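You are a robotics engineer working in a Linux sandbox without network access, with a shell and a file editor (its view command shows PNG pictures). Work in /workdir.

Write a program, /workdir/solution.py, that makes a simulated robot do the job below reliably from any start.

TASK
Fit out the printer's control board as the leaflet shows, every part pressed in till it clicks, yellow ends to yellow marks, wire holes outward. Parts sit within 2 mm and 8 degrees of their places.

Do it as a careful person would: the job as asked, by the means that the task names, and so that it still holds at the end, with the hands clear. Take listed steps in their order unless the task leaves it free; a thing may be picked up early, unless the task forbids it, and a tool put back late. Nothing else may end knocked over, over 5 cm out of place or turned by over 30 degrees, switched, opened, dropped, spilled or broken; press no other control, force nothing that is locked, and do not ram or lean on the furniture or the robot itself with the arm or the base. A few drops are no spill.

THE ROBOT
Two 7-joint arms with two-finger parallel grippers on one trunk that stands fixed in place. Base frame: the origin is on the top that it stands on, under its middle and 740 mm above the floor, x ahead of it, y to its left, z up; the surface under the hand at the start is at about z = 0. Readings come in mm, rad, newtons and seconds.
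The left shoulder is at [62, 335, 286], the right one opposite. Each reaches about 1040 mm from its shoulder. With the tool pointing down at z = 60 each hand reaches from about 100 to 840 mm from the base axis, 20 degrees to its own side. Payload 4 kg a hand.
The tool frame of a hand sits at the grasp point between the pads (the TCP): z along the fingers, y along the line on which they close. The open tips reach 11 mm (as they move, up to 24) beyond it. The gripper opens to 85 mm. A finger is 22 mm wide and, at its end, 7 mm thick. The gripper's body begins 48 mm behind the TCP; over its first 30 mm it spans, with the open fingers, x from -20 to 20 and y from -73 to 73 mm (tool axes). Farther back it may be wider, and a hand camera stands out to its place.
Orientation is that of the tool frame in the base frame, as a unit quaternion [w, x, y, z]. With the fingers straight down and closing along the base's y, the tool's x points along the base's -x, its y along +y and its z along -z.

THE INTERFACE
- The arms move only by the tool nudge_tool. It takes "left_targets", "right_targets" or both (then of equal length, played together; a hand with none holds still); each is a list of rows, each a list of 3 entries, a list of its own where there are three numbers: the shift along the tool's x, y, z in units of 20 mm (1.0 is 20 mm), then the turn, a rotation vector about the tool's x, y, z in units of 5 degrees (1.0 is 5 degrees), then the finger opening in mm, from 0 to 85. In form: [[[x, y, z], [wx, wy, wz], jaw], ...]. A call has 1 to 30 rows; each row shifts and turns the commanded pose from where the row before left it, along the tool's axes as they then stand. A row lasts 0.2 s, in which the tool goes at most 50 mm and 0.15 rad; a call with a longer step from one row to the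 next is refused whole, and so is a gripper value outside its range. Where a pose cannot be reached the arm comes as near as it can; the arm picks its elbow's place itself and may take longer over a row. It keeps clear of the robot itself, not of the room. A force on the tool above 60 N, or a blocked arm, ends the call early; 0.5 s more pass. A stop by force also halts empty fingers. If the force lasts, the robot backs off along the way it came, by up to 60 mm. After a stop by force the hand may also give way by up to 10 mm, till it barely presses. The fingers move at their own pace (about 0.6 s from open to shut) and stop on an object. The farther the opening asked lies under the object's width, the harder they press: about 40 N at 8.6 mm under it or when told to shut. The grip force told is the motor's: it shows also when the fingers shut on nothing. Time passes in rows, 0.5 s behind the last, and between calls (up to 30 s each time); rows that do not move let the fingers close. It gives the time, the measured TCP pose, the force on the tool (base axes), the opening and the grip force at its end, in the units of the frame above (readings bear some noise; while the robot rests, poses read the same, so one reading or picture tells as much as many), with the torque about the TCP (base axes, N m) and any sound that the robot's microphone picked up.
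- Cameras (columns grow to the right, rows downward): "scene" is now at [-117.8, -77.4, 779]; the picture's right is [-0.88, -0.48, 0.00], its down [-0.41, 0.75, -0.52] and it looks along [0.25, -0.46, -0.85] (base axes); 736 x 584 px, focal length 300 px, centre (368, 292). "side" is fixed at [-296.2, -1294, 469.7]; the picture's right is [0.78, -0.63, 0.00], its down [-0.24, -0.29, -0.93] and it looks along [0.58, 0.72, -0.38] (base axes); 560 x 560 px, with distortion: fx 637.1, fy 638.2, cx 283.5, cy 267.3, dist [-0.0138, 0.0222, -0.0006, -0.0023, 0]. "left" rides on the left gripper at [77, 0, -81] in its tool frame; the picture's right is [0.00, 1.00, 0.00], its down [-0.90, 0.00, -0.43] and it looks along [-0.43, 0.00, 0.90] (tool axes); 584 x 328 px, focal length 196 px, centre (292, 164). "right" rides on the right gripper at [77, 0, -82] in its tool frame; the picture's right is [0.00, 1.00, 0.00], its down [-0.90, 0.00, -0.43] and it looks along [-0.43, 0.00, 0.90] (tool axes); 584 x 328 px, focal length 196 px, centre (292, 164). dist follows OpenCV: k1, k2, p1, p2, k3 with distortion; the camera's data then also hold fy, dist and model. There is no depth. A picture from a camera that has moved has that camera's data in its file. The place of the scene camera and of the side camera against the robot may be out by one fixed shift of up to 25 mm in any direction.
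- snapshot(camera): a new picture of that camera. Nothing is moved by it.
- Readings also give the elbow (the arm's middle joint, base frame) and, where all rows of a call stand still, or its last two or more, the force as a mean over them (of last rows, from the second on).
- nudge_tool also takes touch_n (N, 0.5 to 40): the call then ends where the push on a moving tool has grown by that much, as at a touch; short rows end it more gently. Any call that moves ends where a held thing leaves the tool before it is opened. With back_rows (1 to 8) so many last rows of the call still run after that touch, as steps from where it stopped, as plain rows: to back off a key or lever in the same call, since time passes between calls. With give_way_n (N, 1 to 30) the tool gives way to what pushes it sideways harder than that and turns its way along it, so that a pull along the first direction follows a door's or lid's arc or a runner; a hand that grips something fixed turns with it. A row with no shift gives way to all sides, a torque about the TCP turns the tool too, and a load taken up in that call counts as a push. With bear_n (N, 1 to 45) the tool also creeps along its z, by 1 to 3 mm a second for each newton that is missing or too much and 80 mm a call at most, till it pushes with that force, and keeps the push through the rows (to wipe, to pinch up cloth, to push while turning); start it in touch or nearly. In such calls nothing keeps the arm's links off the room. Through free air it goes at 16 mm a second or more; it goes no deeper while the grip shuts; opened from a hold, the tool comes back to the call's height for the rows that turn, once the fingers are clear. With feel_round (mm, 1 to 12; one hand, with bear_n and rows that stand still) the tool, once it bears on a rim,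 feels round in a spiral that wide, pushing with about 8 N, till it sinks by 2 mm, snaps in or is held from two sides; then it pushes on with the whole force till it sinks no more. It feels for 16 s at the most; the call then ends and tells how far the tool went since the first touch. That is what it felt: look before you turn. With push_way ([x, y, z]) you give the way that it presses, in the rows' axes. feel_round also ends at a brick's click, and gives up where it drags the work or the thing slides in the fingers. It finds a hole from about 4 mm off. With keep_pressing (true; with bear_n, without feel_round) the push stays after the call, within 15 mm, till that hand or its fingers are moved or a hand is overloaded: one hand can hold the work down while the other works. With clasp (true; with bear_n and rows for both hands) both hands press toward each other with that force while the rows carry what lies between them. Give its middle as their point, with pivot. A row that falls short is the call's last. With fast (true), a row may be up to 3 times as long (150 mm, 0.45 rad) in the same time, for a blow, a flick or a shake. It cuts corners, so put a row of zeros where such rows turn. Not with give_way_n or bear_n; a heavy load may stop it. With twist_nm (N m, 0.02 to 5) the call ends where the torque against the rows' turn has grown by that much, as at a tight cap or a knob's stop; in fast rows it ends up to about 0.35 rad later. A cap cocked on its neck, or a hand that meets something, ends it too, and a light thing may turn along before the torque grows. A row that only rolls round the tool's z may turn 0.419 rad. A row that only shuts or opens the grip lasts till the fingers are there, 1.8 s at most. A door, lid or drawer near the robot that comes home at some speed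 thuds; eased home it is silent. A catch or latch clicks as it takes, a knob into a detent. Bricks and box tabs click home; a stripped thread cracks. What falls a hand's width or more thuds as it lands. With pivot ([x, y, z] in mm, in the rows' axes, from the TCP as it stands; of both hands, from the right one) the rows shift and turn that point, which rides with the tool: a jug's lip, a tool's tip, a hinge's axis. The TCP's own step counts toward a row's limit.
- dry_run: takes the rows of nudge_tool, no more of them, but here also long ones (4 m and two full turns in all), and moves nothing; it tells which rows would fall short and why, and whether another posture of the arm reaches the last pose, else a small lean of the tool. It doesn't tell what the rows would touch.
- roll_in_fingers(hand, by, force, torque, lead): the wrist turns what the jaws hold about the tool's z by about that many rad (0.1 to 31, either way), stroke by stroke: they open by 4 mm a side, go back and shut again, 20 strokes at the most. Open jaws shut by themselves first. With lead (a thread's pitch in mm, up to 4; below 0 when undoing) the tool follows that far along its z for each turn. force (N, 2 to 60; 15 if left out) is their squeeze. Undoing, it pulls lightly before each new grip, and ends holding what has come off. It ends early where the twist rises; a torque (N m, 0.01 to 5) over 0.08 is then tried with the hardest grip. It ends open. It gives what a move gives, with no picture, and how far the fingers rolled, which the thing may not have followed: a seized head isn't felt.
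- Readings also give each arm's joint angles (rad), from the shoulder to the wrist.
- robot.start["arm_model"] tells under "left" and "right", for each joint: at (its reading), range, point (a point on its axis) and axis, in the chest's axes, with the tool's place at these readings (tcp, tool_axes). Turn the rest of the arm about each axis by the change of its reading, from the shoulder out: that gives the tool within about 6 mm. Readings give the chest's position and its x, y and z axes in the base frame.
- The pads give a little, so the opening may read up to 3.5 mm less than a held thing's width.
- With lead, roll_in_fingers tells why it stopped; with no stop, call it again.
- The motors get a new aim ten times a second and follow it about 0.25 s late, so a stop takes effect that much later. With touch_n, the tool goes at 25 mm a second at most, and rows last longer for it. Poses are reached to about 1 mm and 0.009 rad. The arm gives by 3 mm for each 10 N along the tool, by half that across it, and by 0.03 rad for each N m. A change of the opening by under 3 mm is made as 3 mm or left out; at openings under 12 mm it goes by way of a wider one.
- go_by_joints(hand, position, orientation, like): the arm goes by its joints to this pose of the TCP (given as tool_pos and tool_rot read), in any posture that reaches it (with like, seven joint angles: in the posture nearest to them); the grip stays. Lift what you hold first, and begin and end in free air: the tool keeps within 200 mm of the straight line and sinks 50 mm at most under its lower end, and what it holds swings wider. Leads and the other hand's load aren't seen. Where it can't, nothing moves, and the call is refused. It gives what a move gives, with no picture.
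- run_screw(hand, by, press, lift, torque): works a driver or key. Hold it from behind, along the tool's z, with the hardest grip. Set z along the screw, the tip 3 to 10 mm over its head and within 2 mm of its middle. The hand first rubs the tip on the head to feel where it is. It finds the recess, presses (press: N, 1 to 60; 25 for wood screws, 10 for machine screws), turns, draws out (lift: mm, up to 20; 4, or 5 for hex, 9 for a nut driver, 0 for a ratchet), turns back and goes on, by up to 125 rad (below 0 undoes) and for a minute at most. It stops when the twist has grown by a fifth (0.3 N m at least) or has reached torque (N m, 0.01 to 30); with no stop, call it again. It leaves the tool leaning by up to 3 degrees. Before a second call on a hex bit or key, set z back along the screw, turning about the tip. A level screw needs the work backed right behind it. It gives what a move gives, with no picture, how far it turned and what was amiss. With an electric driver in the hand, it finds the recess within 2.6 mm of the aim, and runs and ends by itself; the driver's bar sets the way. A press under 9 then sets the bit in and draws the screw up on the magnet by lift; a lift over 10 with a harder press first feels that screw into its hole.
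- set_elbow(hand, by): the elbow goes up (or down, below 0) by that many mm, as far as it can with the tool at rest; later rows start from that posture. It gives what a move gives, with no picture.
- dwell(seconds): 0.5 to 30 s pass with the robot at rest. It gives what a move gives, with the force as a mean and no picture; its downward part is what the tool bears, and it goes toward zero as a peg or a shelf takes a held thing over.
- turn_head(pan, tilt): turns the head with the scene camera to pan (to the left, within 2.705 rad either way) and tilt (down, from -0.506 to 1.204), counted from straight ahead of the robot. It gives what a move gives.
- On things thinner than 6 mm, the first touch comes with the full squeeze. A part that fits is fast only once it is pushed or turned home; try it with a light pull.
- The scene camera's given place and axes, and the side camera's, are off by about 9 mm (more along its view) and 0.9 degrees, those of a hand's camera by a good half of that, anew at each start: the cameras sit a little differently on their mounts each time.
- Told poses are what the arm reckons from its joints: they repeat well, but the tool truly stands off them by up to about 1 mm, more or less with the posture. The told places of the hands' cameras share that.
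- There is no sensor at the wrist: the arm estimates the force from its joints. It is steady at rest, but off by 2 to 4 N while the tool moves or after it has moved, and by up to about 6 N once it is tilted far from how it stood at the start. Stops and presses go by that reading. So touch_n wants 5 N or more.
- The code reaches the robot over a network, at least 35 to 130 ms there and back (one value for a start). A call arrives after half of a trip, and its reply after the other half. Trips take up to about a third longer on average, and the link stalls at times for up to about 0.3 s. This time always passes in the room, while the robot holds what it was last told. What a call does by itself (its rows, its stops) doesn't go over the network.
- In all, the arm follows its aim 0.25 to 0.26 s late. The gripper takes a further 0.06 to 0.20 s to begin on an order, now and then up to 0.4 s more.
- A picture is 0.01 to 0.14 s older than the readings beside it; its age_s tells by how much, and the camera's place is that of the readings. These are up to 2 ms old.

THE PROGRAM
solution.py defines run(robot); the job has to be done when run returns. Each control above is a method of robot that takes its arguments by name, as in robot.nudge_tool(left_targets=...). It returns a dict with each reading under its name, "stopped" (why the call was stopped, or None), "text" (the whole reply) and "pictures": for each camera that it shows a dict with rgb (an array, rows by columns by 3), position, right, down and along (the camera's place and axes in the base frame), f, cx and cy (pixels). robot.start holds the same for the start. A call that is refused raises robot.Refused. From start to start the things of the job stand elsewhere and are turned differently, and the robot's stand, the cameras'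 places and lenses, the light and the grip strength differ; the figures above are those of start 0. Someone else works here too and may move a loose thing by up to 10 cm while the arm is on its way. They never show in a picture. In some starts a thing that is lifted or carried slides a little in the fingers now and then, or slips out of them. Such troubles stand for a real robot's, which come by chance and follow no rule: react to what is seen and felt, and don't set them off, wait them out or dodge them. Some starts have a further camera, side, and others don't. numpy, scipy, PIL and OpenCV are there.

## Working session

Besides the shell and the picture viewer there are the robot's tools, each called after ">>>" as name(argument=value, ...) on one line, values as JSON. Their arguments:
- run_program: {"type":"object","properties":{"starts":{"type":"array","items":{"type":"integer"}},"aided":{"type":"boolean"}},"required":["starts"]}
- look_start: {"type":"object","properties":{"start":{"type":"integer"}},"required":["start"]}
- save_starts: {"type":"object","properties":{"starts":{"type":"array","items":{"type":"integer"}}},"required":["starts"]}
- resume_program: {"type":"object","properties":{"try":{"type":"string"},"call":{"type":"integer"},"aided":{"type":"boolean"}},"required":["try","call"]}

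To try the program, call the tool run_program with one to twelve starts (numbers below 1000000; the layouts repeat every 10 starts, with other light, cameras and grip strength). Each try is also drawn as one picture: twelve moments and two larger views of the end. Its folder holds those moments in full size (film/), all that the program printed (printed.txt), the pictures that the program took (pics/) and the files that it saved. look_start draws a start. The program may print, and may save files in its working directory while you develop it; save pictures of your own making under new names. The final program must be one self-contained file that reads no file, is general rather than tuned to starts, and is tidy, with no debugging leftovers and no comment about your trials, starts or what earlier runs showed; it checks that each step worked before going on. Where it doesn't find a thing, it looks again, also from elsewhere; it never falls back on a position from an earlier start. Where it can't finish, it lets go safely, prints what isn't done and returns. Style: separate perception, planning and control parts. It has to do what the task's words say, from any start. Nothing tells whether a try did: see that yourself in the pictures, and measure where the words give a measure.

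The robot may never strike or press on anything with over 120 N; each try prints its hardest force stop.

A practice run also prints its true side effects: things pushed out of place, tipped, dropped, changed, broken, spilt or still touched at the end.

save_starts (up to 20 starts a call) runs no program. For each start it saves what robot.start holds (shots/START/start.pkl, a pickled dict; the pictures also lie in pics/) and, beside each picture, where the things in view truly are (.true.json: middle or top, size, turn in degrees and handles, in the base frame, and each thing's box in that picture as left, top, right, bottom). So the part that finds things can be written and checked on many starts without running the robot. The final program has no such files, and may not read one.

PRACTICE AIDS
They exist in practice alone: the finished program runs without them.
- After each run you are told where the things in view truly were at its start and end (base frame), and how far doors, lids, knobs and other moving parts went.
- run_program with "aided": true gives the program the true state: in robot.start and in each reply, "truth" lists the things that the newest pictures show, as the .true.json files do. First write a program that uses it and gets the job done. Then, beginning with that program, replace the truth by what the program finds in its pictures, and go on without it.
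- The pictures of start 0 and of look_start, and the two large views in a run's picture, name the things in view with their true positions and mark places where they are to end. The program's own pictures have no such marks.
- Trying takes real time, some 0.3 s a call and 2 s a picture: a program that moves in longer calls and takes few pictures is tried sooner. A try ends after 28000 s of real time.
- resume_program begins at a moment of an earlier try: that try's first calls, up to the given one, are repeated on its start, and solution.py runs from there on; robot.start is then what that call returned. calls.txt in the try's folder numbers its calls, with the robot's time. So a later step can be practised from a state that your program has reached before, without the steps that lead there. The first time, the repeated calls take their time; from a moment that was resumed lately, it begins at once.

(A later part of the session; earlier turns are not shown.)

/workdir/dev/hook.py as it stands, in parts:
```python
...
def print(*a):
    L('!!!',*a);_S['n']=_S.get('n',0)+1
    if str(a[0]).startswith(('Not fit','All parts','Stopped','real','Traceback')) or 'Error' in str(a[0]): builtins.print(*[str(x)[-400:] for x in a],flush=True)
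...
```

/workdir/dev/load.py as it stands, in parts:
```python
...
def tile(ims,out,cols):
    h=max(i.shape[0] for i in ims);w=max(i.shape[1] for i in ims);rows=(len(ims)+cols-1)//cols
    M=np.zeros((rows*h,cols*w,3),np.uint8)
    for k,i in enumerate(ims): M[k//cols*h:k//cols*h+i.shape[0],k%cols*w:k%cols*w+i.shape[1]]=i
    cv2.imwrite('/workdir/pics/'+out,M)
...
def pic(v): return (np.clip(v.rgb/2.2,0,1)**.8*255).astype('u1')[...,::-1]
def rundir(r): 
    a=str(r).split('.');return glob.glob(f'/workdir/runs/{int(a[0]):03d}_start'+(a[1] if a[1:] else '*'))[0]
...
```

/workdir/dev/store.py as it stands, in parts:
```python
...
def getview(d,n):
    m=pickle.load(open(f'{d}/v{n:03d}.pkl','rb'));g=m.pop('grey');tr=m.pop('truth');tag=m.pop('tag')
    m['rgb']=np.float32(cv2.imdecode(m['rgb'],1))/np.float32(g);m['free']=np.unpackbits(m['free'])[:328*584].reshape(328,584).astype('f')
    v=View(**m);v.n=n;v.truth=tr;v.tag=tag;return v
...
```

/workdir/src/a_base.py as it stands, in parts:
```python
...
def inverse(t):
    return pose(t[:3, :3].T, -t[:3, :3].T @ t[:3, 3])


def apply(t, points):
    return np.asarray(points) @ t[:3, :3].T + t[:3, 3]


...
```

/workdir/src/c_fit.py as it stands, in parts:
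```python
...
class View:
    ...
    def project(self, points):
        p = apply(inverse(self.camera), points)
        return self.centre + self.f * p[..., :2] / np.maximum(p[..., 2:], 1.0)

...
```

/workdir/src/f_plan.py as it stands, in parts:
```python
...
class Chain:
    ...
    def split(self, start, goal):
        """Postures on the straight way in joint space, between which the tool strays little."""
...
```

```bash
cd /workdir; for s in 22 23 24 25 27 29; do f=runs/019_start$s/log.txt; for n in $(grep -n 'lost its part' $f | cut -d: -f1); do echo "== $s:$n"; head -$n $f | grep ' MOVE' | tail -1 | cut -c1-200;  head -$n $f | grep '_take' | tail -1 | cut -c1-140; sed -n "$((n-3)),$((n-1))p" $f | sed 's/  */ /g' | cut -c1-200; done; done
```

```text
== 22:169
 MOVE d012_plan Z2 stepper driver [371.7 -69.    7.4] right h0 tilt 32>68 cost 5.6 [2. 4.] SEAT 2.3s pad [-6.6 -0.  28.9]
    #124 305 nu5 r [345.9 -64.6  72.8] F [ 2.4 -1.6 -0.8] g 12.9    _lift<_take
 JOINTS right refused [0.83, 0.44, -0.46, 2.02, -1.87, -0.74, -2.2] [0.68, 0.56, -0.18, 1.73, -1.31, 0.54, -0.71] [0.49, 0.6, -0.47, 1.72, -1.12, 0.41, -0.81] 12.9
 #129 318 go r [291.7 8.4 289.3] F [2.2 0.4 0.4] g 12.9 _g<swing
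 #130 321 go r [186.4 -36.7 205.6] F [ 1.9 -1.4 -2. ] g 3.7 stopped (right hand): the held thing left the tool; the commanded pose is now the measured one {'heard': 'thud', 'stopped (right hand)': 'th
== 22:517
 MOVE d049_plan Y stepper driver [381.  -96.    7.3] left h0 tilt 32>68 cost 7.0 [2. 4.] SEAT 0.9s pad [-6.6 -0.  28.9]
    #397 829 nu5 l [ 359.6 -112.4   72.9] F [-1.  -0.2  1.5] g 12.9    _lift<_take
 PRESS [ 0.3 0.5 -0.8] 1.3deg None None
 depth -1.5 at [-0.1 -0.9 7.5 -1.4 -0.3 -0.2]
 #412 856 nu4 l [ 288.3 -221.8 61.3] F [1.3 0.6 1.3] g 2.8 {'bear_n': 18.0, 'feel_round': 2.5} stopped in row 4 (left hand): the held thing left the tool; the commanded pose is now the measured one {'
== 23:105
 MOVE d008_plan E extruder driver [100.5 105.7   7.2] right h0 tilt 40>60 cost 6.0 [2. 4.] SEAT 2.0s pad [-3.  -0.  28.9]
    #77 211 nu5 r [ 75.5 112.1  71.5] F [0.7 0.2 0. ] g 12.8    _lift<_take
 #77 211 nu5 r [ 75.5 112.1 71.5] F [0.7 0.2 0. ] g 12.8 _lift<_take
 #78 213 nu2 r [ 75.6 111.8 121.9] F [ 1.1 0.6 -1.1] g 12.8 _check_hold<_insert
 #79 216 go r [296.3 105. 169. ] F [1.3 0. 0.6] g 3.6 stopped (right hand): the held thing left the tool; the commanded pose is now the measured one {'heard': 'thud', 'stopped (right hand)': 'the held
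== 23:507
 MOVE d057_plan X stepper driver [381.1 -93.7   7.3] right h0 tilt 60>40 cost 3.6 [3.3 4. ] SEAT 0.1s pad [-4.6  0.  26.9]
    #397 773 nu5 r [ 383.3 -120.    69.6] F [ 1.   1.5 -0.1] g 13.1    _lift<_take
 #397 773 nu5 r [ 383.3 -120. 69.6] F [ 1. 1.5 -0.1] g 13.1 _lift<_take
 #398 775 nu2 r [ 383.7 -119.9 120. ] F [-0.7 2.1 0.3] g 13.1 _check_hold<_insert
 #399 778 go r [ 96.1 -31.1 361.6] F [-0.4 0.9 1.4] g 2.9 stopped (right hand): the held thing left the tool; the commanded pose is now the measured one {'heard': 'thud, thud', 'stopped (right hand)':
== 23:1384
 MOVE d153_plan BED wide terminal block [ 298.7 -342.8    6.8] right h1 tilt 18>18 cost 6.4 [3.  3.4] [ 380.8 -142.9] 1.3s pad [ 0.2  0.  23. ]
    #1064 2022 nu5 r [ 299.9 -339.9   73.4] F [1.5 0.  1.3] g 22.3    _lift<_take
 #1064 2022 nu5 r [ 299.9 -339.9 73.4] F [1.5 0. 1.3] g 22.3 _lift<_take
 #1065 2023 nu2 r [ 299.8 -339.7 123.1] F [0.6 0.7 0.3] g 22.3 _lay_down<_bring
 #1066 2024 go r [ 350.8 -324. 145.6] F [ 1.8 0.5 -0.8] g 12.8 stopped (right hand): the held thing left the tool; the commanded pose is now the measured one {'heard': 'thud', 'stopped (right hand)': 
== 24:500
 MOVE d057_plan X stepper driver [ 81.  -31.8  10.9] right h2 tilt 52>28 cost 9.5 [4.  2.2] [333.3 -24.8] 2.1s pad [ 1.   0.  21.9]
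    #385 766 nu5 r [ 96.6 -40.5  71.5] F [-0.9  0.6 -1. ] g 20.4    _lift<_take
 #386 767 nu2 r [150.5 -73.8 120.6] F [-3.2 1.3 -0.5] g 20.4 _lay_down<_bring
 #387 768 go r [252.2 -34.4 132.1] F [-2.8 0.5 -0.6] g 20.4 _g<swing
 #388 770 go r [256. -33.2 132. ] F [-2. 1.7 -1.2] g 10.5 stopped (right hand): the held thing left the tool; the commanded pose is now the measured one {'stopped (right hand)': 'the held thing left t
== 24:813
 MOVE d091_plan 10A 10 A fuse [ 351.2 -560.9    2.3] left h0 tilt 55>32 cost 8.0 [2.  3.4] SEAT 0.7s pad [-8.6  0.  24.8]
    #600 1178 nu5 l [ 348.3 -545.2   66.7] F [-1.4  2.4  0.8] g 18.5    _lift<_take
 #618 1211 nu4 l [240.4 -78.2 51.2] F [-1.5 1.4 25.6] g 18.5 {'bear_n': 34.0} {'heard': 'snap'} press<press
 PRESS [ 0.1 2.5 -9.6] 1.0deg snap None
 #619 1212 nu1 l [240. -76.1 49.7] F [-0.4 1.9 1. ] g 8.4 stopped in row 1 (left hand): the held thing left the tool; the commanded pose is now the measured one {'stopped in row 1 (left hand)': 'the h
== 24:1531
 MOVE d119_plan FAN narrow terminal block [320.9 200.1   5.8] right h0 tilt 2>2 cost 6.8 [3.8 4. ] [358.6 -45.5] 1.3s pad [ 0.2  0.  22.1]
    #1259 2421 nu5 r [324.6 199.7  72.8] F [-1.3  0.7 -1.7] g 14.1    _lift<_take
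 #1259 2421 nu5 r [324.6 199.7 72.8] F [-1.3 0.7 -1.7] g 14.1 _lift<_take
 #1260 2422 nu2 r [324.7 199.5 123.1] F [-1.2 1.4 -1.2] g 14.1 _lay_down<_bring
 #1261 2426 go r [379.5 163.7 193.3] F [-0.2 -0.9 -1. ] g 2.7 stopped (right hand): the held thing left the tool; the commanded pose is now the measured one {'heard': 'thud', 'stopped (right hand)': '
== 24:1702
 MOVE d141_plan BED wide terminal block [ 360.4 -193.1    6.7] right h1 tilt 6>6 cost 6.0 [4. 4.] [358.1 -46.1] 1.5s pad [-0.2 -0.  21.8]
    #1392 2651 nu5 r [ 356.4 -188.2   73.6] F [-0.7  1.3 -1.4] g 22.5    _lift<_take
 #1391 2650 nu3 r [ 356.2 -188.1 29. ] F [-2.2 0.3 0.8] g 22.5 grip<_take
 #1392 2651 nu5 r [ 356.4 -188.2 73.6] F [-0.7 1.3 -1.4] g 22.5 _lift<_take
 #1393 2653 nu4 r [352. -58.5 56.6] F [-1.5 0.4 0.2] g 12.8 stopped in row 4 (right hand): the held thing left the tool; the commanded pose is now the measured one {'stopped in row 4 (right hand)': 't
== 25:350
 MOVE d038_plan Z2 stepper driver [  62.6 -581.2   10.7] right h3 tilt 32>50 cost 9.3 [4.  2.4] [  63. -620.] 1.6s pad [-2.6 -0.  20.5]
    #273 561 nu5 r [  52.9 -589.2   74.7] F [ 0.6  1.6 -2.6] g 15.0    _lift<_take
 #273 561 nu5 r [ 52.9 -589.2 74.7] F [ 0.6 1.6 -2.6] g 15.0 _lift<_take
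 #274 562 nu2 r [ 52.7 -589.2 124.9] F [ 1.7 2.6 -2.5] g 15.0 _lay_down<_bring
 #275 566 go r [ 19.7 -661. 142.6] F [ 3.2 -0.3 -1.4] g 5.2 stopped (right hand): the held thing left the tool; the commanded pose is now the measured one {'heard': 'thud', 'stopped (right hand)': 'th
== 25:589
 MOVE d066_plan E extruder driver [ 332.3 -524.9   11. ] right h1 tilt 0>0 cost 0.6 [4. 4.] SEAT 0.3s pad [-0.2 -0.  21.3]
    #474 982 nu5 r [ 329.3 -523.2   83.1] F [ 0.7  1.5 -1.4] g 11.2    _lift<_take
 #474 982 nu5 r [ 329.3 -523.2 83.1] F [ 0.7 1.5 -1.4] g 11.2 _lift<_take
 #475 983 nu2 r [ 329.2 -523.1 133.9] F [ 1. 2.8 -1. ] g 11.2 _check_hold<_insert
 #476 989 go r [ 282.4 -645.4 190.2] F [-0.1 1.4 -1.5] g 0.0 stopped (right hand): the held thing left the tool; the commanded pose is now the measured one {'heard': 'thud', 'stopped (right hand)': 't
== 25:1541
 MOVE d133_plan FAN narrow terminal block [ -16.3 -365.1    6.1] right h0 tilt 46>44 cost 2.2 [2.2 4. ] SEAT 0.1s pad [ 5.4  0.  22.9]
    #1258 2365 nu5 r [ -31.2 -360.2   71.8] F [ 0.6  0.2 -1.6] g 2.8  stopped in row 5 (right hand): the held thing left the tool; the comma
 #1256 2362 nu2 r [ -31. -360. 26.1] F [ 1.2 1.1 -0.7] g 25.2 {'touch_n': 10} _take<carry_out
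 #1257 2363 nu3 r [ -31. -360. 26.2] F [ 1.2 0.7 -0.5] g 14.0 grip<_take
 #1258 2365 nu5 r [ -31.2 -360.2 71.8] F [ 0.6 0.2 -1.6] g 2.8 stopped in row 5 (right hand): the held thing left the tool; the commanded pose is now the measured one {'stopped in row 5 (right hand)':
== 27:477
 MOVE d049_plan Y stepper driver [332.5 -19.1   9.9] left h1 tilt 30>68 cost 4.5 [2.2 4. ] SEAT 1.0s pad [-5.4 -0.  26.9]
    #369 794 nu5 l [343.8 -38.8  73.8] F [ 1.2 -0.6 -0.5] g 11.2    _lift<_take
 #369 794 nu5 l [343.8 -38.8 73.8] F [ 1.2 -0.6 -0.5] g 11.2 _lift<_take
 #370 795 nu2 l [343.9 -39.1 123.7] F [ 1.5 0.1 -0.1] g 11.2 _check_hold<_insert
 #371 798 go l [415.8 59.6 206.1] F [2.5 0.3 1.9] g 0.0 stopped (left hand): the held thing left the tool; the commanded pose is now the measured one {'heard': 'thud', 'stopped (left hand)': 'the held
== 27:516
 MOVE d053_plan Y stepper driver [106.7 159.5   7.3] right h2 tilt 0>0 cost 7.5 [3.8 3.8] [ 381.3 -231.2] 2.1s pad [ 0.2  0.  19.5]
    #403 879 nu5 r [108.4 157.2  72.6] F [ 0.2  1.2 -1.2] g 20.5    _lift<_take
 #403 879 nu5 r [108.4 157.2 72.6] F [ 0.2 1.2 -1.2] g 20.5 _lift<_take
 #404 880 nu2 r [108. 156.9 122.9] F [ 0.3 0.2 -2.1] g 20.5 _lay_down<_bring
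 #405 883 go r [295.9 98.1 170.4] F [-0.7 0.7 -1.9] g 10.4 stopped (right hand): the held thing left the tool; the commanded pose is now the measured one {'heard': 'thud', 'stopped (right hand)': 'the
== 27:1544
 MOVE d125_plan RADIO radio module [ 388.3 -334.2    8.1] left h2 tilt 12>12 cost 1.9 [3.8 4. ] SEAT 0.5s pad [ 0.2  0.  20.9]
    #1282 2578 nu5 l [ 385.7 -331.8   72.8] F [ 1.3 -1.8  0.3] g 25.9    _lift<_take
 #1285 2584 nu24 l [ 393.4 -358. 257.3] F [1.1 0. 1.1] g 25.9 _g<swing
 JOINTS left refused [1.14, 1.1, -0.06, 0.61, 0.18, 1.27, 2.48] [1.11, 0.88, -0.03, 0.73, 0.02, 1.11, -0.05] [1.23, 0.89, 0.34, 0.73, -0.31, 1.14, 0.09] 25.9
 #1286 2589 go l [ 383.6 -311.3 183. ] F [ 4.2 -2. 1.1] g 15.8 stopped (left hand): the held thing left the tool; the commanded pose is now the measured one {'heard': 'thud', 'stopped (left hand)': 't
== 27:2012
 MOVE d138_plan FAN narrow terminal block [329.  102.9   5.7] right h0 tilt 22>68 cost 3.1 [2.2 4. ] SEAT 0.1s pad [ 2.6  0.  22.9]
    #1699 3389 nu5 r [322.  110.2  72.7] F [-0.5 -1.4  0. ] g 14.0    _lift<_take
 #1710 3413 go r [ 285.2 -305.2 231. ] F [-3.3 -1.4 -3. ] g 14.0 _g<swing
 #1711 3416 go r [ 462.4 -292.5 276.8] F [-3.3 0.8 -1.9] g 14.0 _g<swing
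 #1712 3420 go r [ 367.8 -320.5 170.2] F [-0.1 1. -2.7] g 3.2 stopped (right hand): the held thing left the tool; the commanded pose is now the measured one {'heard': 'thud', 'stopped (right hand)': '
== 29:105
 MOVE d006_plan E extruder driver [ 151.2 -113.9    7.2] right h2 tilt 12>12 cost 10.2 [2.1 4. ] [ 358.5 -351.7] 2.5s pad [-10.2  -0.   27.1]
    #74 198 nu5 r [ 150.2 -117.5   81.2] F [-2.2  0.2 -0.6] g 20.4    _lift<_take
 #77 208 go r [ 358.9 -144.9 181.6] F [-1.1 0.3 -0.2] g 20.4 _g<swing
 #78 213 go r [ 375.7 -253.9 153.8] F [-0.3 0.7 0.7] g 20.4 _g<swing
 #79 216 go r [ 367.3 -315.4 139.3] F [-0.9 1.2 2. ] g 10.4 stopped (right hand): the held thing left the tool; the commanded pose is now the measured one {'heard': 'thud', 'stopped (right hand)': 'th
== 29:434
 MOVE d043_plan Z2 stepper driver [ 354.6 -381.7   11.1] left h2 tilt 32>48 cost 11.1 [4.  2.2] [  72.8 -138.7] 1.8s pad [-4.6 -0.  21.1]
    #340 782 nu5 l [ 342.2 -374.1   75.2] F [ 1.1  1.4 -1. ] g 20.4    _lift<_take
 #341 784 nu2 l [ 343. -374.3 125.3] F [ 1.4 1.2 -0.3] g 20.4 _lay_down<_bring
 #342 785 go l [ 363.5 -406.5 246. ] F [ 1.7 1.7 -0.1] g 20.4 _g<swing
 #343 787 go l [ 280.2 -302.1 157.8] F [ 1.9 0.2 -0.3] g 10.8 stopped (left hand): the held thing left the tool; the commanded pose is now the measured one {'heard': 'thud', 'stopped (left hand)': 'th
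== 29:482
 MOVE d049_plan Z2 stepper driver [ 71.4 -86.3   7.3] left h2 tilt 8>8 cost 12.8 [3.8 3.8] [  72.8 -138.7] 1.8s pad [ 0.2  0.  20.7]
    #384 879 nu5 l [ 75.4 -92.2  73.6] F [ 2.5  0.8 -0.7] g 20.4    _lift<_take
 #384 879 nu5 l [ 75.4 -92.2 73.6] F [ 2.5 0.8 -0.7] g 20.4 _lift<_take
 #385 880 nu2 l [ 75.8 -93. 124. ] F [ 1.2 -1. -1.1] g 20.4 _lay_down<_bring
 #386 881 go l [ 75.9 -92. 123.4] F [ 2.2 -1. -0.5] g 10.8 stopped (left hand): the held thing left the tool; the commanded pose is now the measured one {'heard': 'thud', 'stopped (left hand)': 'the h
== 29:1971
 MOVE d157_plan RADIO radio module [ 242.6 -350.3   16. ] left h3 tilt 4>4 cost 7.5 [2.3 4. ] [ 116. -188.] 1.6s pad [ 1.   0.  23.7]
    #1656 3555 nu2 l [ 240.9 -335.3   42.1] F [ 0.9 -2.6  1.9] g 16.0    _lift<_take
 #1655 3554 nu3 l [ 241.6 -350.7 40.2] F [1.4 0.3 1.1] g 24.4 grip<_take
 WAYUP [ 0. 16. 1.5] 0.0s
 #1656 3555 nu2 l [ 240.9 -335.3 42.1] F [ 0.9 -2.6 1.9] g 16.0 _lift<_take
== 29:2505
 MOVE d162_plan FAN narrow terminal block [305.6  76.    6.1] right h0 tilt 22>68 cost 3.0 [2.2 4. ] SEAT 0.1s pad [ 1.8  0.  22.9]
    #2158 4544 nu5 r [305.2  64.5  73. ] F [1.5 1.  0.2] g 14.0    _lift<_take
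 #2163 4563 go r [337. 261.8 286.4] F [0.2 0.1 0.3] g 14.0 _g<swing
 #2164 4566 go r [380.5 -97. 110.1] F [ 1.3 -0.2 -0.6] g 14.0 _g<swing
 #2165 4567 nu1 r [382.2 -95.9 110.1] F [ 1.5 -0.7 -0.5] g 4.4 _check_hold<_insert
== 29:2572
 MOVE d171_plan FAN narrow terminal block [ 379.8 -138.9    6.1] right h0 tilt 22>68 cost 3.0 [2.2 4. ] SEAT 0.0s pad [ 1.4  0.  22.9]
    #2205 4628 nu5 r [ 380.3 -127.8   72. ] F [-0.9  1.   0.6] g 14.0    _lift<_take
 #2215 4647 go r [433.8 -8.2 193.7] F [1.1 0.5 0.1] g 14.0 _g<swing
 #2216 4651 go r [357.8 69.6 165.5] F [ 0.9 -0.1 -0.3] g 14.0 _g<swing
 #2217 4652 go r [393.8 76.4 188.6] F [1.1 1.4 0.4] g 3.6 stopped (right hand): the held thing left the tool; the commanded pose is now the measured one {'heard': 'thud', 'stopped (right hand)': 'the 
== 29:2624
 MOVE d177_plan FAN narrow terminal block [380.9  41.8   6.3] right h0 tilt 46>44 cost 1.9 [2.2 4. ] SEAT 0.1s pad [ 5.4  0.  22.9]
    #2252 4721 nu5 r [381.1  24.9  70.5] F [0.2 0.2 0. ] g 14.0    _lift<_take
 #2253 4722 nu2 r [381.4 24.8 121.1] F [ 1.2 -0.3 0.7] g 14.0 _check_hold<_insert
 #2254 4730 go r [356.6 -7.2 155.3] F [-0.9 0.8 -0.1] g 14.0 _g<swing
 #2255 4733 go r [131.3 -59.1 125.7] F [-1.7 1.1 -0.7] g 2.4 stopped (right hand): the held thing left the tool; the commanded pose is now the measured one {'stopped (right hand)': 'the held thing lef
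```

```bash
cd /workdir; W=170 dev/lg 19.24 1690 1800 | grep -v "^ #" | head -70; grep -n "MOVE\|LOST\|REC" runs/019_start24/log.txt | awk -F: '$1>1690' | cut -c1-220
```

```text
 view 304 _confirm<_take
 CONF d142_conf 304 [-0. -0. -0.] 0.1deg expl 0.81 TRUE wide terminal block d[-0.4 0.2 0.3] yaw-138.0 tilt90
 view 305 _confirm<_take
 CONF d143_conf 305 [-0.2 0.4 0.] 0.1deg expl 0.77 TRUE wide terminal block d[-0.2 -0.3 0.3] yaw-138.0 tilt90
!!! BED: the right hand lost its part
 MOVE d144_plan BED wide terminal block [171.4 -570. 6.6] right h1 tilt 42>48 cost 2.6 [3.8 2.3] SEAT 0.1s pad [3. 0. 26.2]
 view 306 _confirm<_take
 CONF d145_conf 306 [-0.1 0. -0.] 0.1deg expl 0.82 TRUE wide terminal block d[-0.3 -0.1 0.4] yaw66.0 tilt90
 view 307 _confirm<_take
 CONF d146_conf 307 [-0.4 0.1 -0.] 0.2deg expl 0.49 TRUE wide terminal block d[0.1 -0.1 0.4] yaw66.0 tilt90
 view 308 _read_hold<_check_hold
 HAND d147_hand 308 [0.3 0. 0.1 0. -0.6 0.] expl 0.82 0.1s TRUE wide terminal block d[0. -0.5 -0.1] yaw-89.0 tilt0
 view 309 _aim<_insert
 BOARD 309 [-0.9 0.4 0.4 -0.1 -0.2 -0.1] 0.4s
 view 310 _aim<_insert
 BOARD 310 [-1. 0.5 0.3 -0.1 -0.2 -0.1] 0.6s
 depth -1.4 at [-0.6 0.3 9.4 0.2 0. -0.3]
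 PRESS [1.1 -0.2 -8.6] 0.5deg None None
 depth 7.0 at [0.3 0. 1. 0.1 0.6 -0.1]
 depth 7.0 at [0.3 0. 1. 0.1 0.6 -0.1]
 PRESS [0.3 -0.2 -3.] 0.9deg snap None
 final [0.3 -0.2 -1.8 0.2 0.6 -0.] open 6.0
 BOARD 313 [-0.3 0.3 0.1 -0. 0. 0.] 0.4s
 BOARD 314 [-0.3 -0.1 0.2 -0. -0.1 -0.] 0.8s
 BOARD 315 [-0.1 0.2 -0.1 -0. -0.2 0.] 0.4s
 BOARD 316 [-0.1 -0.4 0.1 0. -0. -0.1] 0.5s
 BOARD 319 [-0.4 0. 0.2 -0. 0. 0.1] 0.4s
 BOARD 320 [-0.3 -0.1 0.4 -0. -0.1 0.] 0.7s
 BOARD 321 [-0.1 0.1 -0.1 -0. -0.2 0.] 0.5s
 BOARD 322 [-0. -0.2 0.2 0. -0. -0.1] 0.4s
1703: MOVE d144_plan BED wide terminal block [ 171.4 -570.     6.6] right h1 tilt 42>48 cost 2.6 [3.8 2.3] SEAT 0.1s pad [ 3.   0.  26.2]
2023:  REC d148_rec [378, 380]  [ 358.9 -426.4   15.7] up [1. 0. 0.] [('fan brid', 0.79, 27496), ('fan brid', -0.0, 54456), ('fan brid', 0.1, 56105)] 4.3s TRUE fan bridge d[0.1 0.4 0.3] yaw78.0 tilt90
2032:  REC d149_rec [378, 380, 381, 382]  [ 359.1 -426.    15.6] up [ 1. -0.  0.] [('fan brid', 0.78, 47228), ('fan brid', 0.68, 54411), ('fan brid', 0.21, 88184)] 9.5s TRUE fan bridge d[-0.1  0.   0.4] yaw78.0 tilt90
2144:  LOST [211.5 -64.7   9. ]
2283:  REC d156_rec [436, 437]  [ 358.8 -425.9   15.5] up [1. 0. 0.] [('fan brid', 0.78, 11430), ('fan brid', 0.4, 22566), ('fan brid', 0.37, 23123)] 3.4s TRUE fan bridge d[ 0.2 -0.1  0.5] yaw78.0 tilt90
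2291:  REC d157_rec [439, 436, 437, 440]  [ 358.8 -426.    15.5] up [ 1. -0.  0.] [('fan brid', 0.79, 32209), ('fan brid', -0.1, 72030), ('fan brid', 0.09, 72384)] 9.1s TRUE fan bridge d[ 0.2 -0.   0.5] yaw78.0 tilt90
2317: MOVE d161_plan FANS fan bridge [ 358.8 -426.    15.5] right h1 tilt 1>2 cost 11.8 [4. 4.] [135.5  76. ] 1.1s pad [-1.4  0.  12.5]
2341: MOVE d166_plan FANS fan bridge [116.8  75.5  16.1] right h1 tilt 26>64 cost 7.7 [4.  2.2] [236. 196.] 1.1s pad [ 7.   0.  31.7]
2380:  REC d171_rec [451, 452, 453]  [237.5 186.5  19.3] up [0. 0. 1.] [('fan brid', 0.77, 18569), ('fan brid', 0.21, 61919), ('fan brid', 0.1, 65480)] 5.6s TRUE fan bridge d[ 0.5 -0.5  0.7] yaw174.0 tilt0
2381: MOVE d172_plan FANS fan bridge [237.5 186.5  19.3] right h0 tilt 8>8 cost 1.0 [4. 4.] SEAT 0.3s pad [-0.2  0.  20.8]
```

```bash
cd /workdir; W=150 dev/lg 19.24 1684 1703 ; cat dev/vi.py; grep -n "view 3[123][0-9] " runs/019_start24/log.txt | head -30;  cd dev; python3 vi.py 19.24 304,305,313,314,315,316 3 1
```

```text
 #1380 2633 nu5 r [196.6 -157.9 77.6] F [-1.5 0.3 -0.9] g 26.0 draw_back<_release
 MOVE d141_plan BED wide terminal block [360.4 -193.1 6.7] right h1 tilt 6>6 cost 6.0 [4. 4.] [358.1 -46.1] 1.5s pad [-0.2 -0. 21.8]
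 #1382 2637 nu1 r [196.2 -158.5 117.5] F [-1.4 1.9 -1.8] g 34.9 _reach
 #1383 2638 go r [234.9 -74.5 140.2] F [-1.1 1.5 -1.3] g 34.9 _g<swing
 #1384 2641 go r [325.3 -84.9 145.6] F [-1.7 1.8 -1.1] g 34.9 _g<swing
 #1385 2644 go r [354.2 -186. 113.8] F [-2. 2.4 -0.3] g 34.9 _g<swing
 #1386 2645 nu2 r [353.4 -186. 64.] F [-0.9 2.7 0.3] g 34.9 _reach
 view 304 _confirm<_take
 CONF d142_conf 304 [-0. -0. -0.] 0.1deg expl 0.81 TRUE wide terminal block d[-0.4 0.2 0.3] yaw-138.0 tilt90
 #1388 2647 nu7 r [356.5 -188.6 29.2] F [-1.4 2.1 1.] g 34.9 t11 feel_along<_get_round
 view 305 _confirm<_take
 CONF d143_conf 305 [-0.2 0.4 0.] 0.1deg expl 0.77 TRUE wide terminal block d[-0.2 -0.3 0.3] yaw-138.0 tilt90
 #1390 2648 nu1 r [356.4 -188.5 29.4] F [-1.1 2. 1.1] g 34.9 t10 _take
 #1391 2650 nu3 r [356.2 -188.1 29.] F [-2.2 0.3 0.8] g 22.5 grip<_take
 #1392 2651 nu5 r [356.4 -188.2 73.6] F [-0.7 1.3 -1.4] g 22.5 _lift<_take
 #1393 2653 nu4 r [352. -58.5 56.6] F [-1.5 0.4 0.2] g 12.8 STOP: the held thing left the tool; the commanded pose is now the measured one {'stopped i
!!! BED: the right hand lost its part
 MOVE d144_plan BED wide terminal block [171.4 -570. 6.6] right h1 tilt 42>48 cost 2.6 [3.8 2.3] SEAT 0.1s pad [3. 0. 26.2]
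# vi.py run[.start] idx,idx,... cols scale [x0 y0 x1 y1]
from load import *
import sys
run,idx,cols,sc=sys.argv[1:5];c=list(map(int,sys.argv[5:9]));ims=[]
for i in idx.split(','):
    v=getview(rundir(run),int(i));im=pic(v)
    if c: im=im[c[1]:c[3],c[0]:c[2]]
    im=cv2.resize(im,None,fx=float(sc),fy=float(sc),interpolation=cv2.INTER_CUBIC);cv2.putText(im,f'{i} {v.tag[:14]}',(3,14),0,.45,(0,255,255),1);ims.append(im)
tile(ims,'m.png',int(cols))
1731:   view 310 _aim<_insert
1752:   view 311 _views<_any_views
1754:   view 312 _views<_any_views
1756:   view 313 _views<_any_views
1759:   view 314 _views<_any_views
1762:   view 315 _views<_any_views
1769:   view 316 _views<_any_views
1772:   view 317 _views<_any_views
1774:   view 318 _views<_any_views
1778:   view 319 _views<_any_views
1781:   view 320 _views<_any_views
1784:   view 321 _views<_any_views
1791:   view 322 _views<_any_views
1797:   view 323 _views<_any_views
1802:   view 324 _views<_any_views
1804:   view 325 _views<_any_views
1806:   view 326 _views<_any_views
1812:   view 327 _views<_any_views
1822:   view 328 _views<_any_views
1830:   view 329 _views<_any_views
1838:   view 330 _views<_any_views
1847:   view 331 _views<_any_views
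1849:   view 332 _views<_any_views
1851:   view 333 _views<_any_views
1856:   view 334 _views<_any_views
1862:   view 335 _overhead<_searches
1864:   view 336 _overhead<_searches
1867:   view 337 _overhead<_searches
1869:   view 338 _overhead<_searches
1875:   view 339 _overhead<_searches
```

View /workdir/pics/m.png

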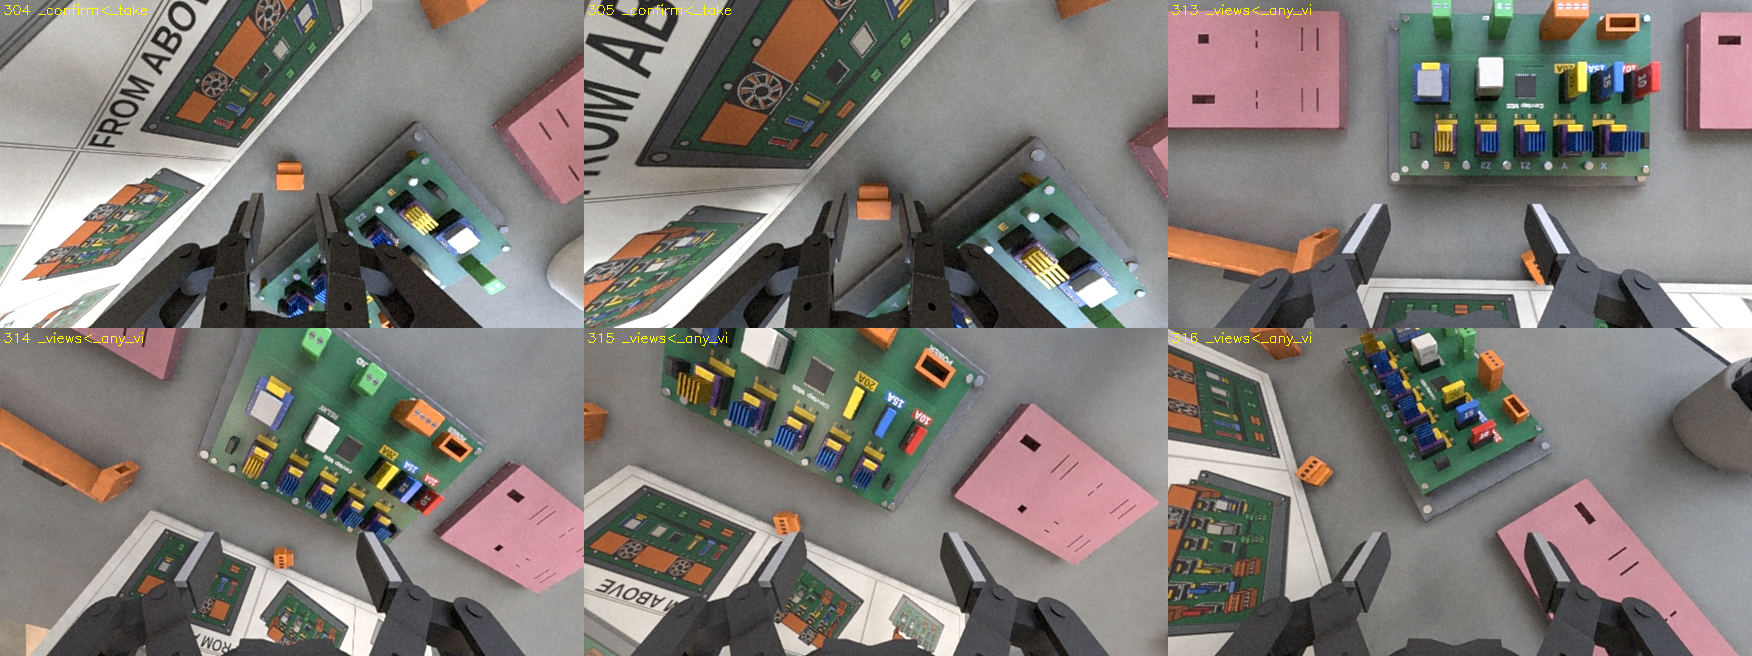

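```bash
cd /workdir; sed -n '1,400p' src/e_scene.py | awk '/^def bare_top|^class TopMap|^def stepped_block|^def is_pink|^def cover|^def colourfulness|^WORK_SPAN|^[A-Z_, ]* = /{p=1} /^def (calibrate|find_board|find_holders|board_|_)/{p=0} p' ; cat src/g_views.py | sed -n 1,80p
```

```text
STEP = 4.0
XS, YS = np.arange(-100, 640, STEP), np.arange(-1100, 1100, STEP)
GRID = np.dstack([*np.meshgrid(XS, YS), np.zeros((len(YS), len(XS)))])
BOARD_HEIGHT, CABINET_TOP, FURNITURE_TOP, WORK_SPAN = 25.6, 190.0, 280.0, 540.0


def from_above(view, mask, z=0.0):
    """A mask laid onto the level plane at height z; zero where the picture doesn't show that plane."""
    points = GRID + z * EZ
    pixels = view.project(points).astype(np.float32)
    pixels[apply(inverse(view.camera), points)[..., 2] < 20] = -9
    return cv2.remap((mask * view.free).astype(np.float32), pixels, None, cv2.INTER_LINEAR)


def votes(views, test, z):
    """For each cell of the plane, the share of the views of it in which its colour passes the test."""
    passed = sum(from_above(view, test(view.rgb), z) for view in views)
    return passed / (sum(from_above(view, 1, z) for view in views) + 0.1)


def cover(view, outlines, margin=0):
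    """Mask of what convex things, given by their corners, cover in the picture."""
    mask = np.zeros(view.rgb.shape[:2], np.uint8)
    for corners in outlines:
        if apply(inverse(view.camera), corners)[:, 2].max() > 5:
            cv2.fillConvexPoly(mask, cv2.convexHull(np.rint(view.project(corners).clip(-3e4, 3e4)).astype(np.int32)), 1)
    return grown(mask, margin)


def grown(mask, margin):
    return cv2.dilate(mask.astype(np.uint8), np.ones((2 * margin + 1,) * 2, np.uint8)) > 0


def opened(mask, size):
    return ndimage.binary_opening(mask, np.ones((size, size), bool))


def colourfulness(rgb):
    return np.ptp(rgb, axis=-1) / (rgb.mean(-1) + 0.25)


def is_pink(rgb):
    r, g, b = np.moveaxis(rgb, -1, 0)
    return (r > 1.3 * g) & (r < 2.3 * g) & (b > 1.03 * g) & (r > 1.12 * b)


def is_orange(rgb):
    r, g, b = np.moveaxis(rgb, -1, 0)
    return (r > 1.35 * g) & (g > 1.3 * b)


def is_white(rgb):
    return (rgb.min(-1) > 1.3) & (rgb[..., 2] < 1.1 * rgb[..., 0])


def bare_top(view):
    """Mask of the bare bench top: the even grey that runs on from the open zone before the robot."""
    soft = smooth(view.rgb, 1.0)
    level = np.log(soft + 0.1)
    slope = np.hypot(cv2.Sobel(level, cv2.CV_32F, 1, 0), cv2.Sobel(level, cv2.CV_32F, 0, 1)).max(-1) / 8
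    grey = (colourfulness(soft) < 0.18) & (view.free > 0)
    if not grey.any():
        return grey
    even = grey & (slope < max(0.018, 2.6 * np.median(slope[grey])))
    count, labels = cv2.connectedComponents(opened(even, 3).astype(np.uint8), connectivity=4)
    keep = np.bincount(labels[in_open_zone(view)], minlength=count) > 300
    keep[0] = False
    return grown(keep[labels], 1) & grey


class TopMap:
    """Which cells of the bench top have been seen bare, and where furniture stands on the rest."""

    def __init__(self):
        self.bare, self.green, self.orange = np.zeros((3, *GRID.shape[:2]), bool)

    def add(self, view, bare):
        self.bare |= from_above(view, bare) > 0.9
        self.green |= from_above(view, is_board_green(view.rgb)) > 0.5
        self.orange |= from_above(view, is_orange(view.rgb)) > 0.5

    def spots(self, middle):
        """Points near the middle with bare top all round them."""
        near = (GRID[..., 0] > 40) & (GRID[..., 0] < 460) & (np.abs(GRID[..., 1] - middle) < 420)
        return GRID[::6, ::6][(~grown(~self.bare, 6) & near)[::6, ::6]][:, :2]

    def unexplained(self, middle, known):
        """Points of the work area that have not been seen bare and where nothing is known to be."""
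        cells = ~self.bare & (GRID[..., 0] > OPEN_ZONE[0] - 20) & (GRID[..., 0] < 500) & (np.abs(GRID[..., 1] - middle) < WORK_SPAN)
        cells[cells] = known.clearance(np.c_[GRID[cells], np.zeros(cells.sum())] + (0, 0, 6, 0)) > 5
        return GRID[opened(cells, 3)]

    def furniture(self, low_things):
        """Solids for all that is not bare or known to be low: a slope for the leaflet, upright blocks for the rest."""
        unknown = ~self.bare & (GRID[..., 0] > OPEN_ZONE[1] - 40)
        unknown[unknown] = low_things.clearance(np.c_[GRID[unknown], np.zeros(unknown.sum())] + (0, 0, 4, 0)) > 6
        upright, solids = np.ones(len(YS), bool), Solids()
        leaflet = self._leaflet(self._front(unknown))
        if leaflet:
            at, half = leaflet
            upright = np.abs(YS - at[1, 3]) > half + 8
            solids += Solids.block((0, -half, 0), (160, half, 320), at @ turn(EY, 30))
            solids += Solids.block((150, -half - 20, 0), (320, half + 20, FURNITURE_TOP), at)
        front, start = ndimage.grey_opening(self._front(unknown & ~grown(opened(self.orange, 2), 3)), 21), 0
        for row in range(1, len(YS) + 1):
            if row == len(YS) or upright[row] != upright[start] or np.ptp(front[start:row + 1]) > 2 * STEP:
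                if upright[start]:
                    solids += stepped_block(front[start:row].min() - 6, YS[start] - STEP, YS[row - 1] + STEP)
                start = row
        return solids

    @staticmethod
    def _front(unknown):
        """For each row of cells, how far ahead the first wide thing begins."""
        return XS[opened(unknown | (XS >= XS[-15]), 15).argmax(1)]

    def _leaflet(self, front):
        """The pose and half the length of the straight foot line under the leaflet's green pictures, or None."""
        behind = GRID[..., 0] - front[:, None]
        pictures = ndimage.uniform_filter1d((self.green & (behind > 0) & (behind < 160)).any(1) * 1.0, 101)
        if pictures.max() < 0.35:
            return None
        middle = np.median(YS[pictures > 0.9 * pictures.max()])
        near, best = np.abs(YS - middle) < 170, (0, None)
        for slope, x in itertools.product(np.arange(-0.3, 0.3, 0.01), np.arange(front[near].min(), front[near].min() + 60, 2)):
            off = front - x - slope * (YS - middle)
            best = max(best, ((np.abs(off[near]) < 4).sum() - (off[near] < -8).sum(), (slope, x, off)), key=lambda b: b[0])
        if best[0] < 0.3 * near.sum():
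            return None
        slope, x, off = best[1]
        labels, _ = ndimage.label(ndimage.binary_closing(np.abs(off) < 10, np.ones(9, bool)))
        first, last = YS[(labels == np.bincount(labels[near], labels[near] > 0).argmax()) & (np.abs(YS - middle) < 310)][[0, -1]]
        y = (first + last) / 2
        return shift(x + slope * (y - middle), y, 0) @ turn(EZ, -np.degrees(np.arctan(slope))), (last - first) / 2 + 12


def stepped_block(front, y0, y1):
    """Room for a drawer cabinet from `front` on, and for something taller that leans back."""
    return Solids.block((front, y0, 0), (900, y1, CABINET_TOP)) + Solids.block((front + 110, y0, 0), (900, y1, FURNITURE_TOP))


# ======================================================================================
# Planning: where to look from
# ======================================================================================

NEAR_RAYS = ((0, -0.3), (-0.7, -0.2), (0.7, -0.2), (0, -0.58), (0, 0.3))
WIDE_RAYS = ((0, -0.35),)


class Vantages:
    """Tool poses from which a hand's camera sees a point along one of its rays, from `depth` or farther."""

    TURNS = np.array([tool_pointing(azimuth, lean) for azimuth in range(0, 360, 30) for lean in (-45, -25.5, 0, 20)])

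    def __init__(self, motion, mount, blockers, target, depth, rays):
        self.motion, self.taken = motion, []
        cameras, hand = self.TURNS @ mount, placed(motion.hand, self.TURNS)
        hangs = cameras[:, 2, 3] - (hand[..., 2] - hand[..., 3]).min(1)
        tools, ways, depths = [], [], []
        for ray, lowest in itertools.product(rays, (40, 85, 150)):
            way = cameras[:, :3, :3] @ np.r_[ray, 1]
            far = np.maximum(depth + lowest - 40, (lowest + hangs - target[2]) / np.maximum(-way[:, 2], 0.1))
            tools.append(self.TURNS.copy())
            tools[-1][:, :3, 3] = target - far[:, None] * way - cameras[:, :3, 3]
            ways.append(way)
            depths.append(far)
        tools, ways, depths = np.concatenate(tools), np.concatenate(ways), np.concatenate(depths)
        lengths = np.linalg.norm(ways, axis=1)
        sights, lengths = ways / lengths[:, None], lengths * depths
        keep = (sights[:, 2] < -0.6) & (motion.chain.wrist_slack(tools) > 8)
        self.tools, self.sights, lengths, depths = tools[keep], sights[keep], lengths[keep], depths[keep]
        self.costs = depths / 50
        if keep.any():
            room = motion.hand_room(self.tools, low=True)
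            along = np.geomspace(16, lengths, 12).T[..., None]
            line = np.concatenate([target - along * self.sights[:, None], np.zeros_like(along)], -1)
            robot = ball_gaps(line, np.vstack([motion.chain.column, motion.other]))
            hidden = np.clip(1 - blockers.clearance(line).min(1) / 7, 0, 2) + 3 * np.clip(1 - robot / 15, 0, 2)
            self.costs += np.where(room > 12, 2 * np.maximum(1 - room / 30, 0), np.inf) + 1.5 * hidden

    def next(self, tool, by_turn=False, facing=None):
        """The next pose: near the present one, and unlike those taken in its line of sight or else in its turn.

        With `facing`, a line of sight along that axis is preferred.
        """
        if not len(self.tools):
            return None

        def degrees_from(other):
            return np.degrees(np.arccos(np.clip(((self.tools[:, :3, :3] * other[:3, :3]).sum((1, 2)) - 1) / 2, -1, 1)))
        turns, mm = degrees_from(tool), np.linalg.norm(self.tools[:, :3, 3] - tool[:3, 3], axis=1)
        costs = self.costs + turns / 120 + mm / 800
        if facing is not None:
            costs -= 6 * np.minimum(np.abs(self.sights @ facing), 0.7)
        if self.taken and by_turn:
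            costs -= 6 * np.minimum(np.min([degrees_from(self.tools[i]) for i in self.taken], axis=0) / 80, 1)
        elif self.taken:
            angles = np.degrees(np.arccos(np.clip(self.sights @ self.sights[self.taken].T, -1, 1))).min(1)
            costs += 0.7 * (turns > 45) - 4 * np.minimum(angles / 45, 1)
        least, best = np.inf, None
        for i in np.argsort(costs)[:120]:
            if costs[i] >= least - 0.2:
                break
            cost = costs[i] + self.motion.awkwardness(self.tools[i])
            least, best = min((least, best), (cost, i), key=lambda choice: choice[0])
            self.costs[i] += np.inf if np.isinf(cost) else 0
        if best is None:
            return None
        self.costs[best] = np.inf
        self.taken.append(best)
        return self.tools[best]


def showing_poses(motion, mount, tool, middle, backdrop):
    """Tool poses like the given one from which the camera has a backdrop behind the middle of a held part."""
    sight = tool[:3, :3] @ unit(middle - mount[:3, 3])
    spots, edges = backdrop
    spots = np.c_[spots, np.zeros(len(spots))]
    room = np.minimum(edges.clearance(spots + (0, 0, 8, 0), 70), ball_gaps(spots[:, None], np.vstack([motion.chain.column, motion.other])))
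```

```bash
cd /workdir/dev; cat > fv.py <<'EOF'
# fv.py 19.22:249,-288,33:FROMVIEW[:n]  -> crops of the nearest views of a point
from load import *
import sys
rows=[];N=8
for s in sys.argv[1:]:
    r,p,a=s.split(':')[:3];p=np.array(p.split(','),float);V=[]
    for f in sorted(glob.glob(rundir(r)+'/v*.pkl')):
        i=int(os.path.basename(f)[1:-4])
        if i<int(a): continue
        d=pickle.load(open(f,'rb'));q=apply(inverse(d['camera']),p)
        if q[2]>20 and abs(q[0]/q[2])<1.3 and -0.75<q[1]/q[2]<0.3: V.append((np.linalg.norm(q),i))
    row=[];print(r,len(V),'views')
    for dist,i in sorted(V)[:3*N:3]:
        v=getview(rundir(r),i);u,w=v.project(p).astype(int);h=int(60*196/dist*1.3);im=np.pad(pic(v),((h,h),(h,h),(0,0)))[w:w+2*h,u:u+2*h]
        im=cv2.resize(im,(230,230),interpolation=cv2.INTER_CUBIC);cv2.putText(im,f'{r} {i} {dist:.0f}',(3,14),0,.45,(0,255,255),1);cv2.circle(im,(115,115),32,(0,0,255),1);row.append(im)
    rows+=row+[np.zeros((230,230,3),'u1')]*(N-len(row))
tile(rows,'m.png',N)
EOF
cd ..; for a in 22:169 22:517 25:589 25:1541 27:477 27:1544 29:434; do head -${a#*:} runs/019_start${a%:*}/log.txt | grep " view " | tail -1; done; cd dev; python3 fv.py 19.22:249,-288,33:125 19.25:295,-862,7:130 19.25:-74,-344,6:330 19.27:450,-103,12:110 19.27:532,-361,10:330 19.29:63,-25,7:0 19.29:61,-268,7:200
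```

```text
   view 29 _confirm<_take
   view 89 _aim<_insert
   view 100 _confirm<_take
   view 275 _confirm<_take
   view 77 _confirm<_take
   view 282 _confirm<_take
   view 73 _confirm<_take
19.22 140 views
19.25 29 views
19.25 37 views
19.27 63 views
19.27 11 views
19.29 138 views
19.29 127 views
```

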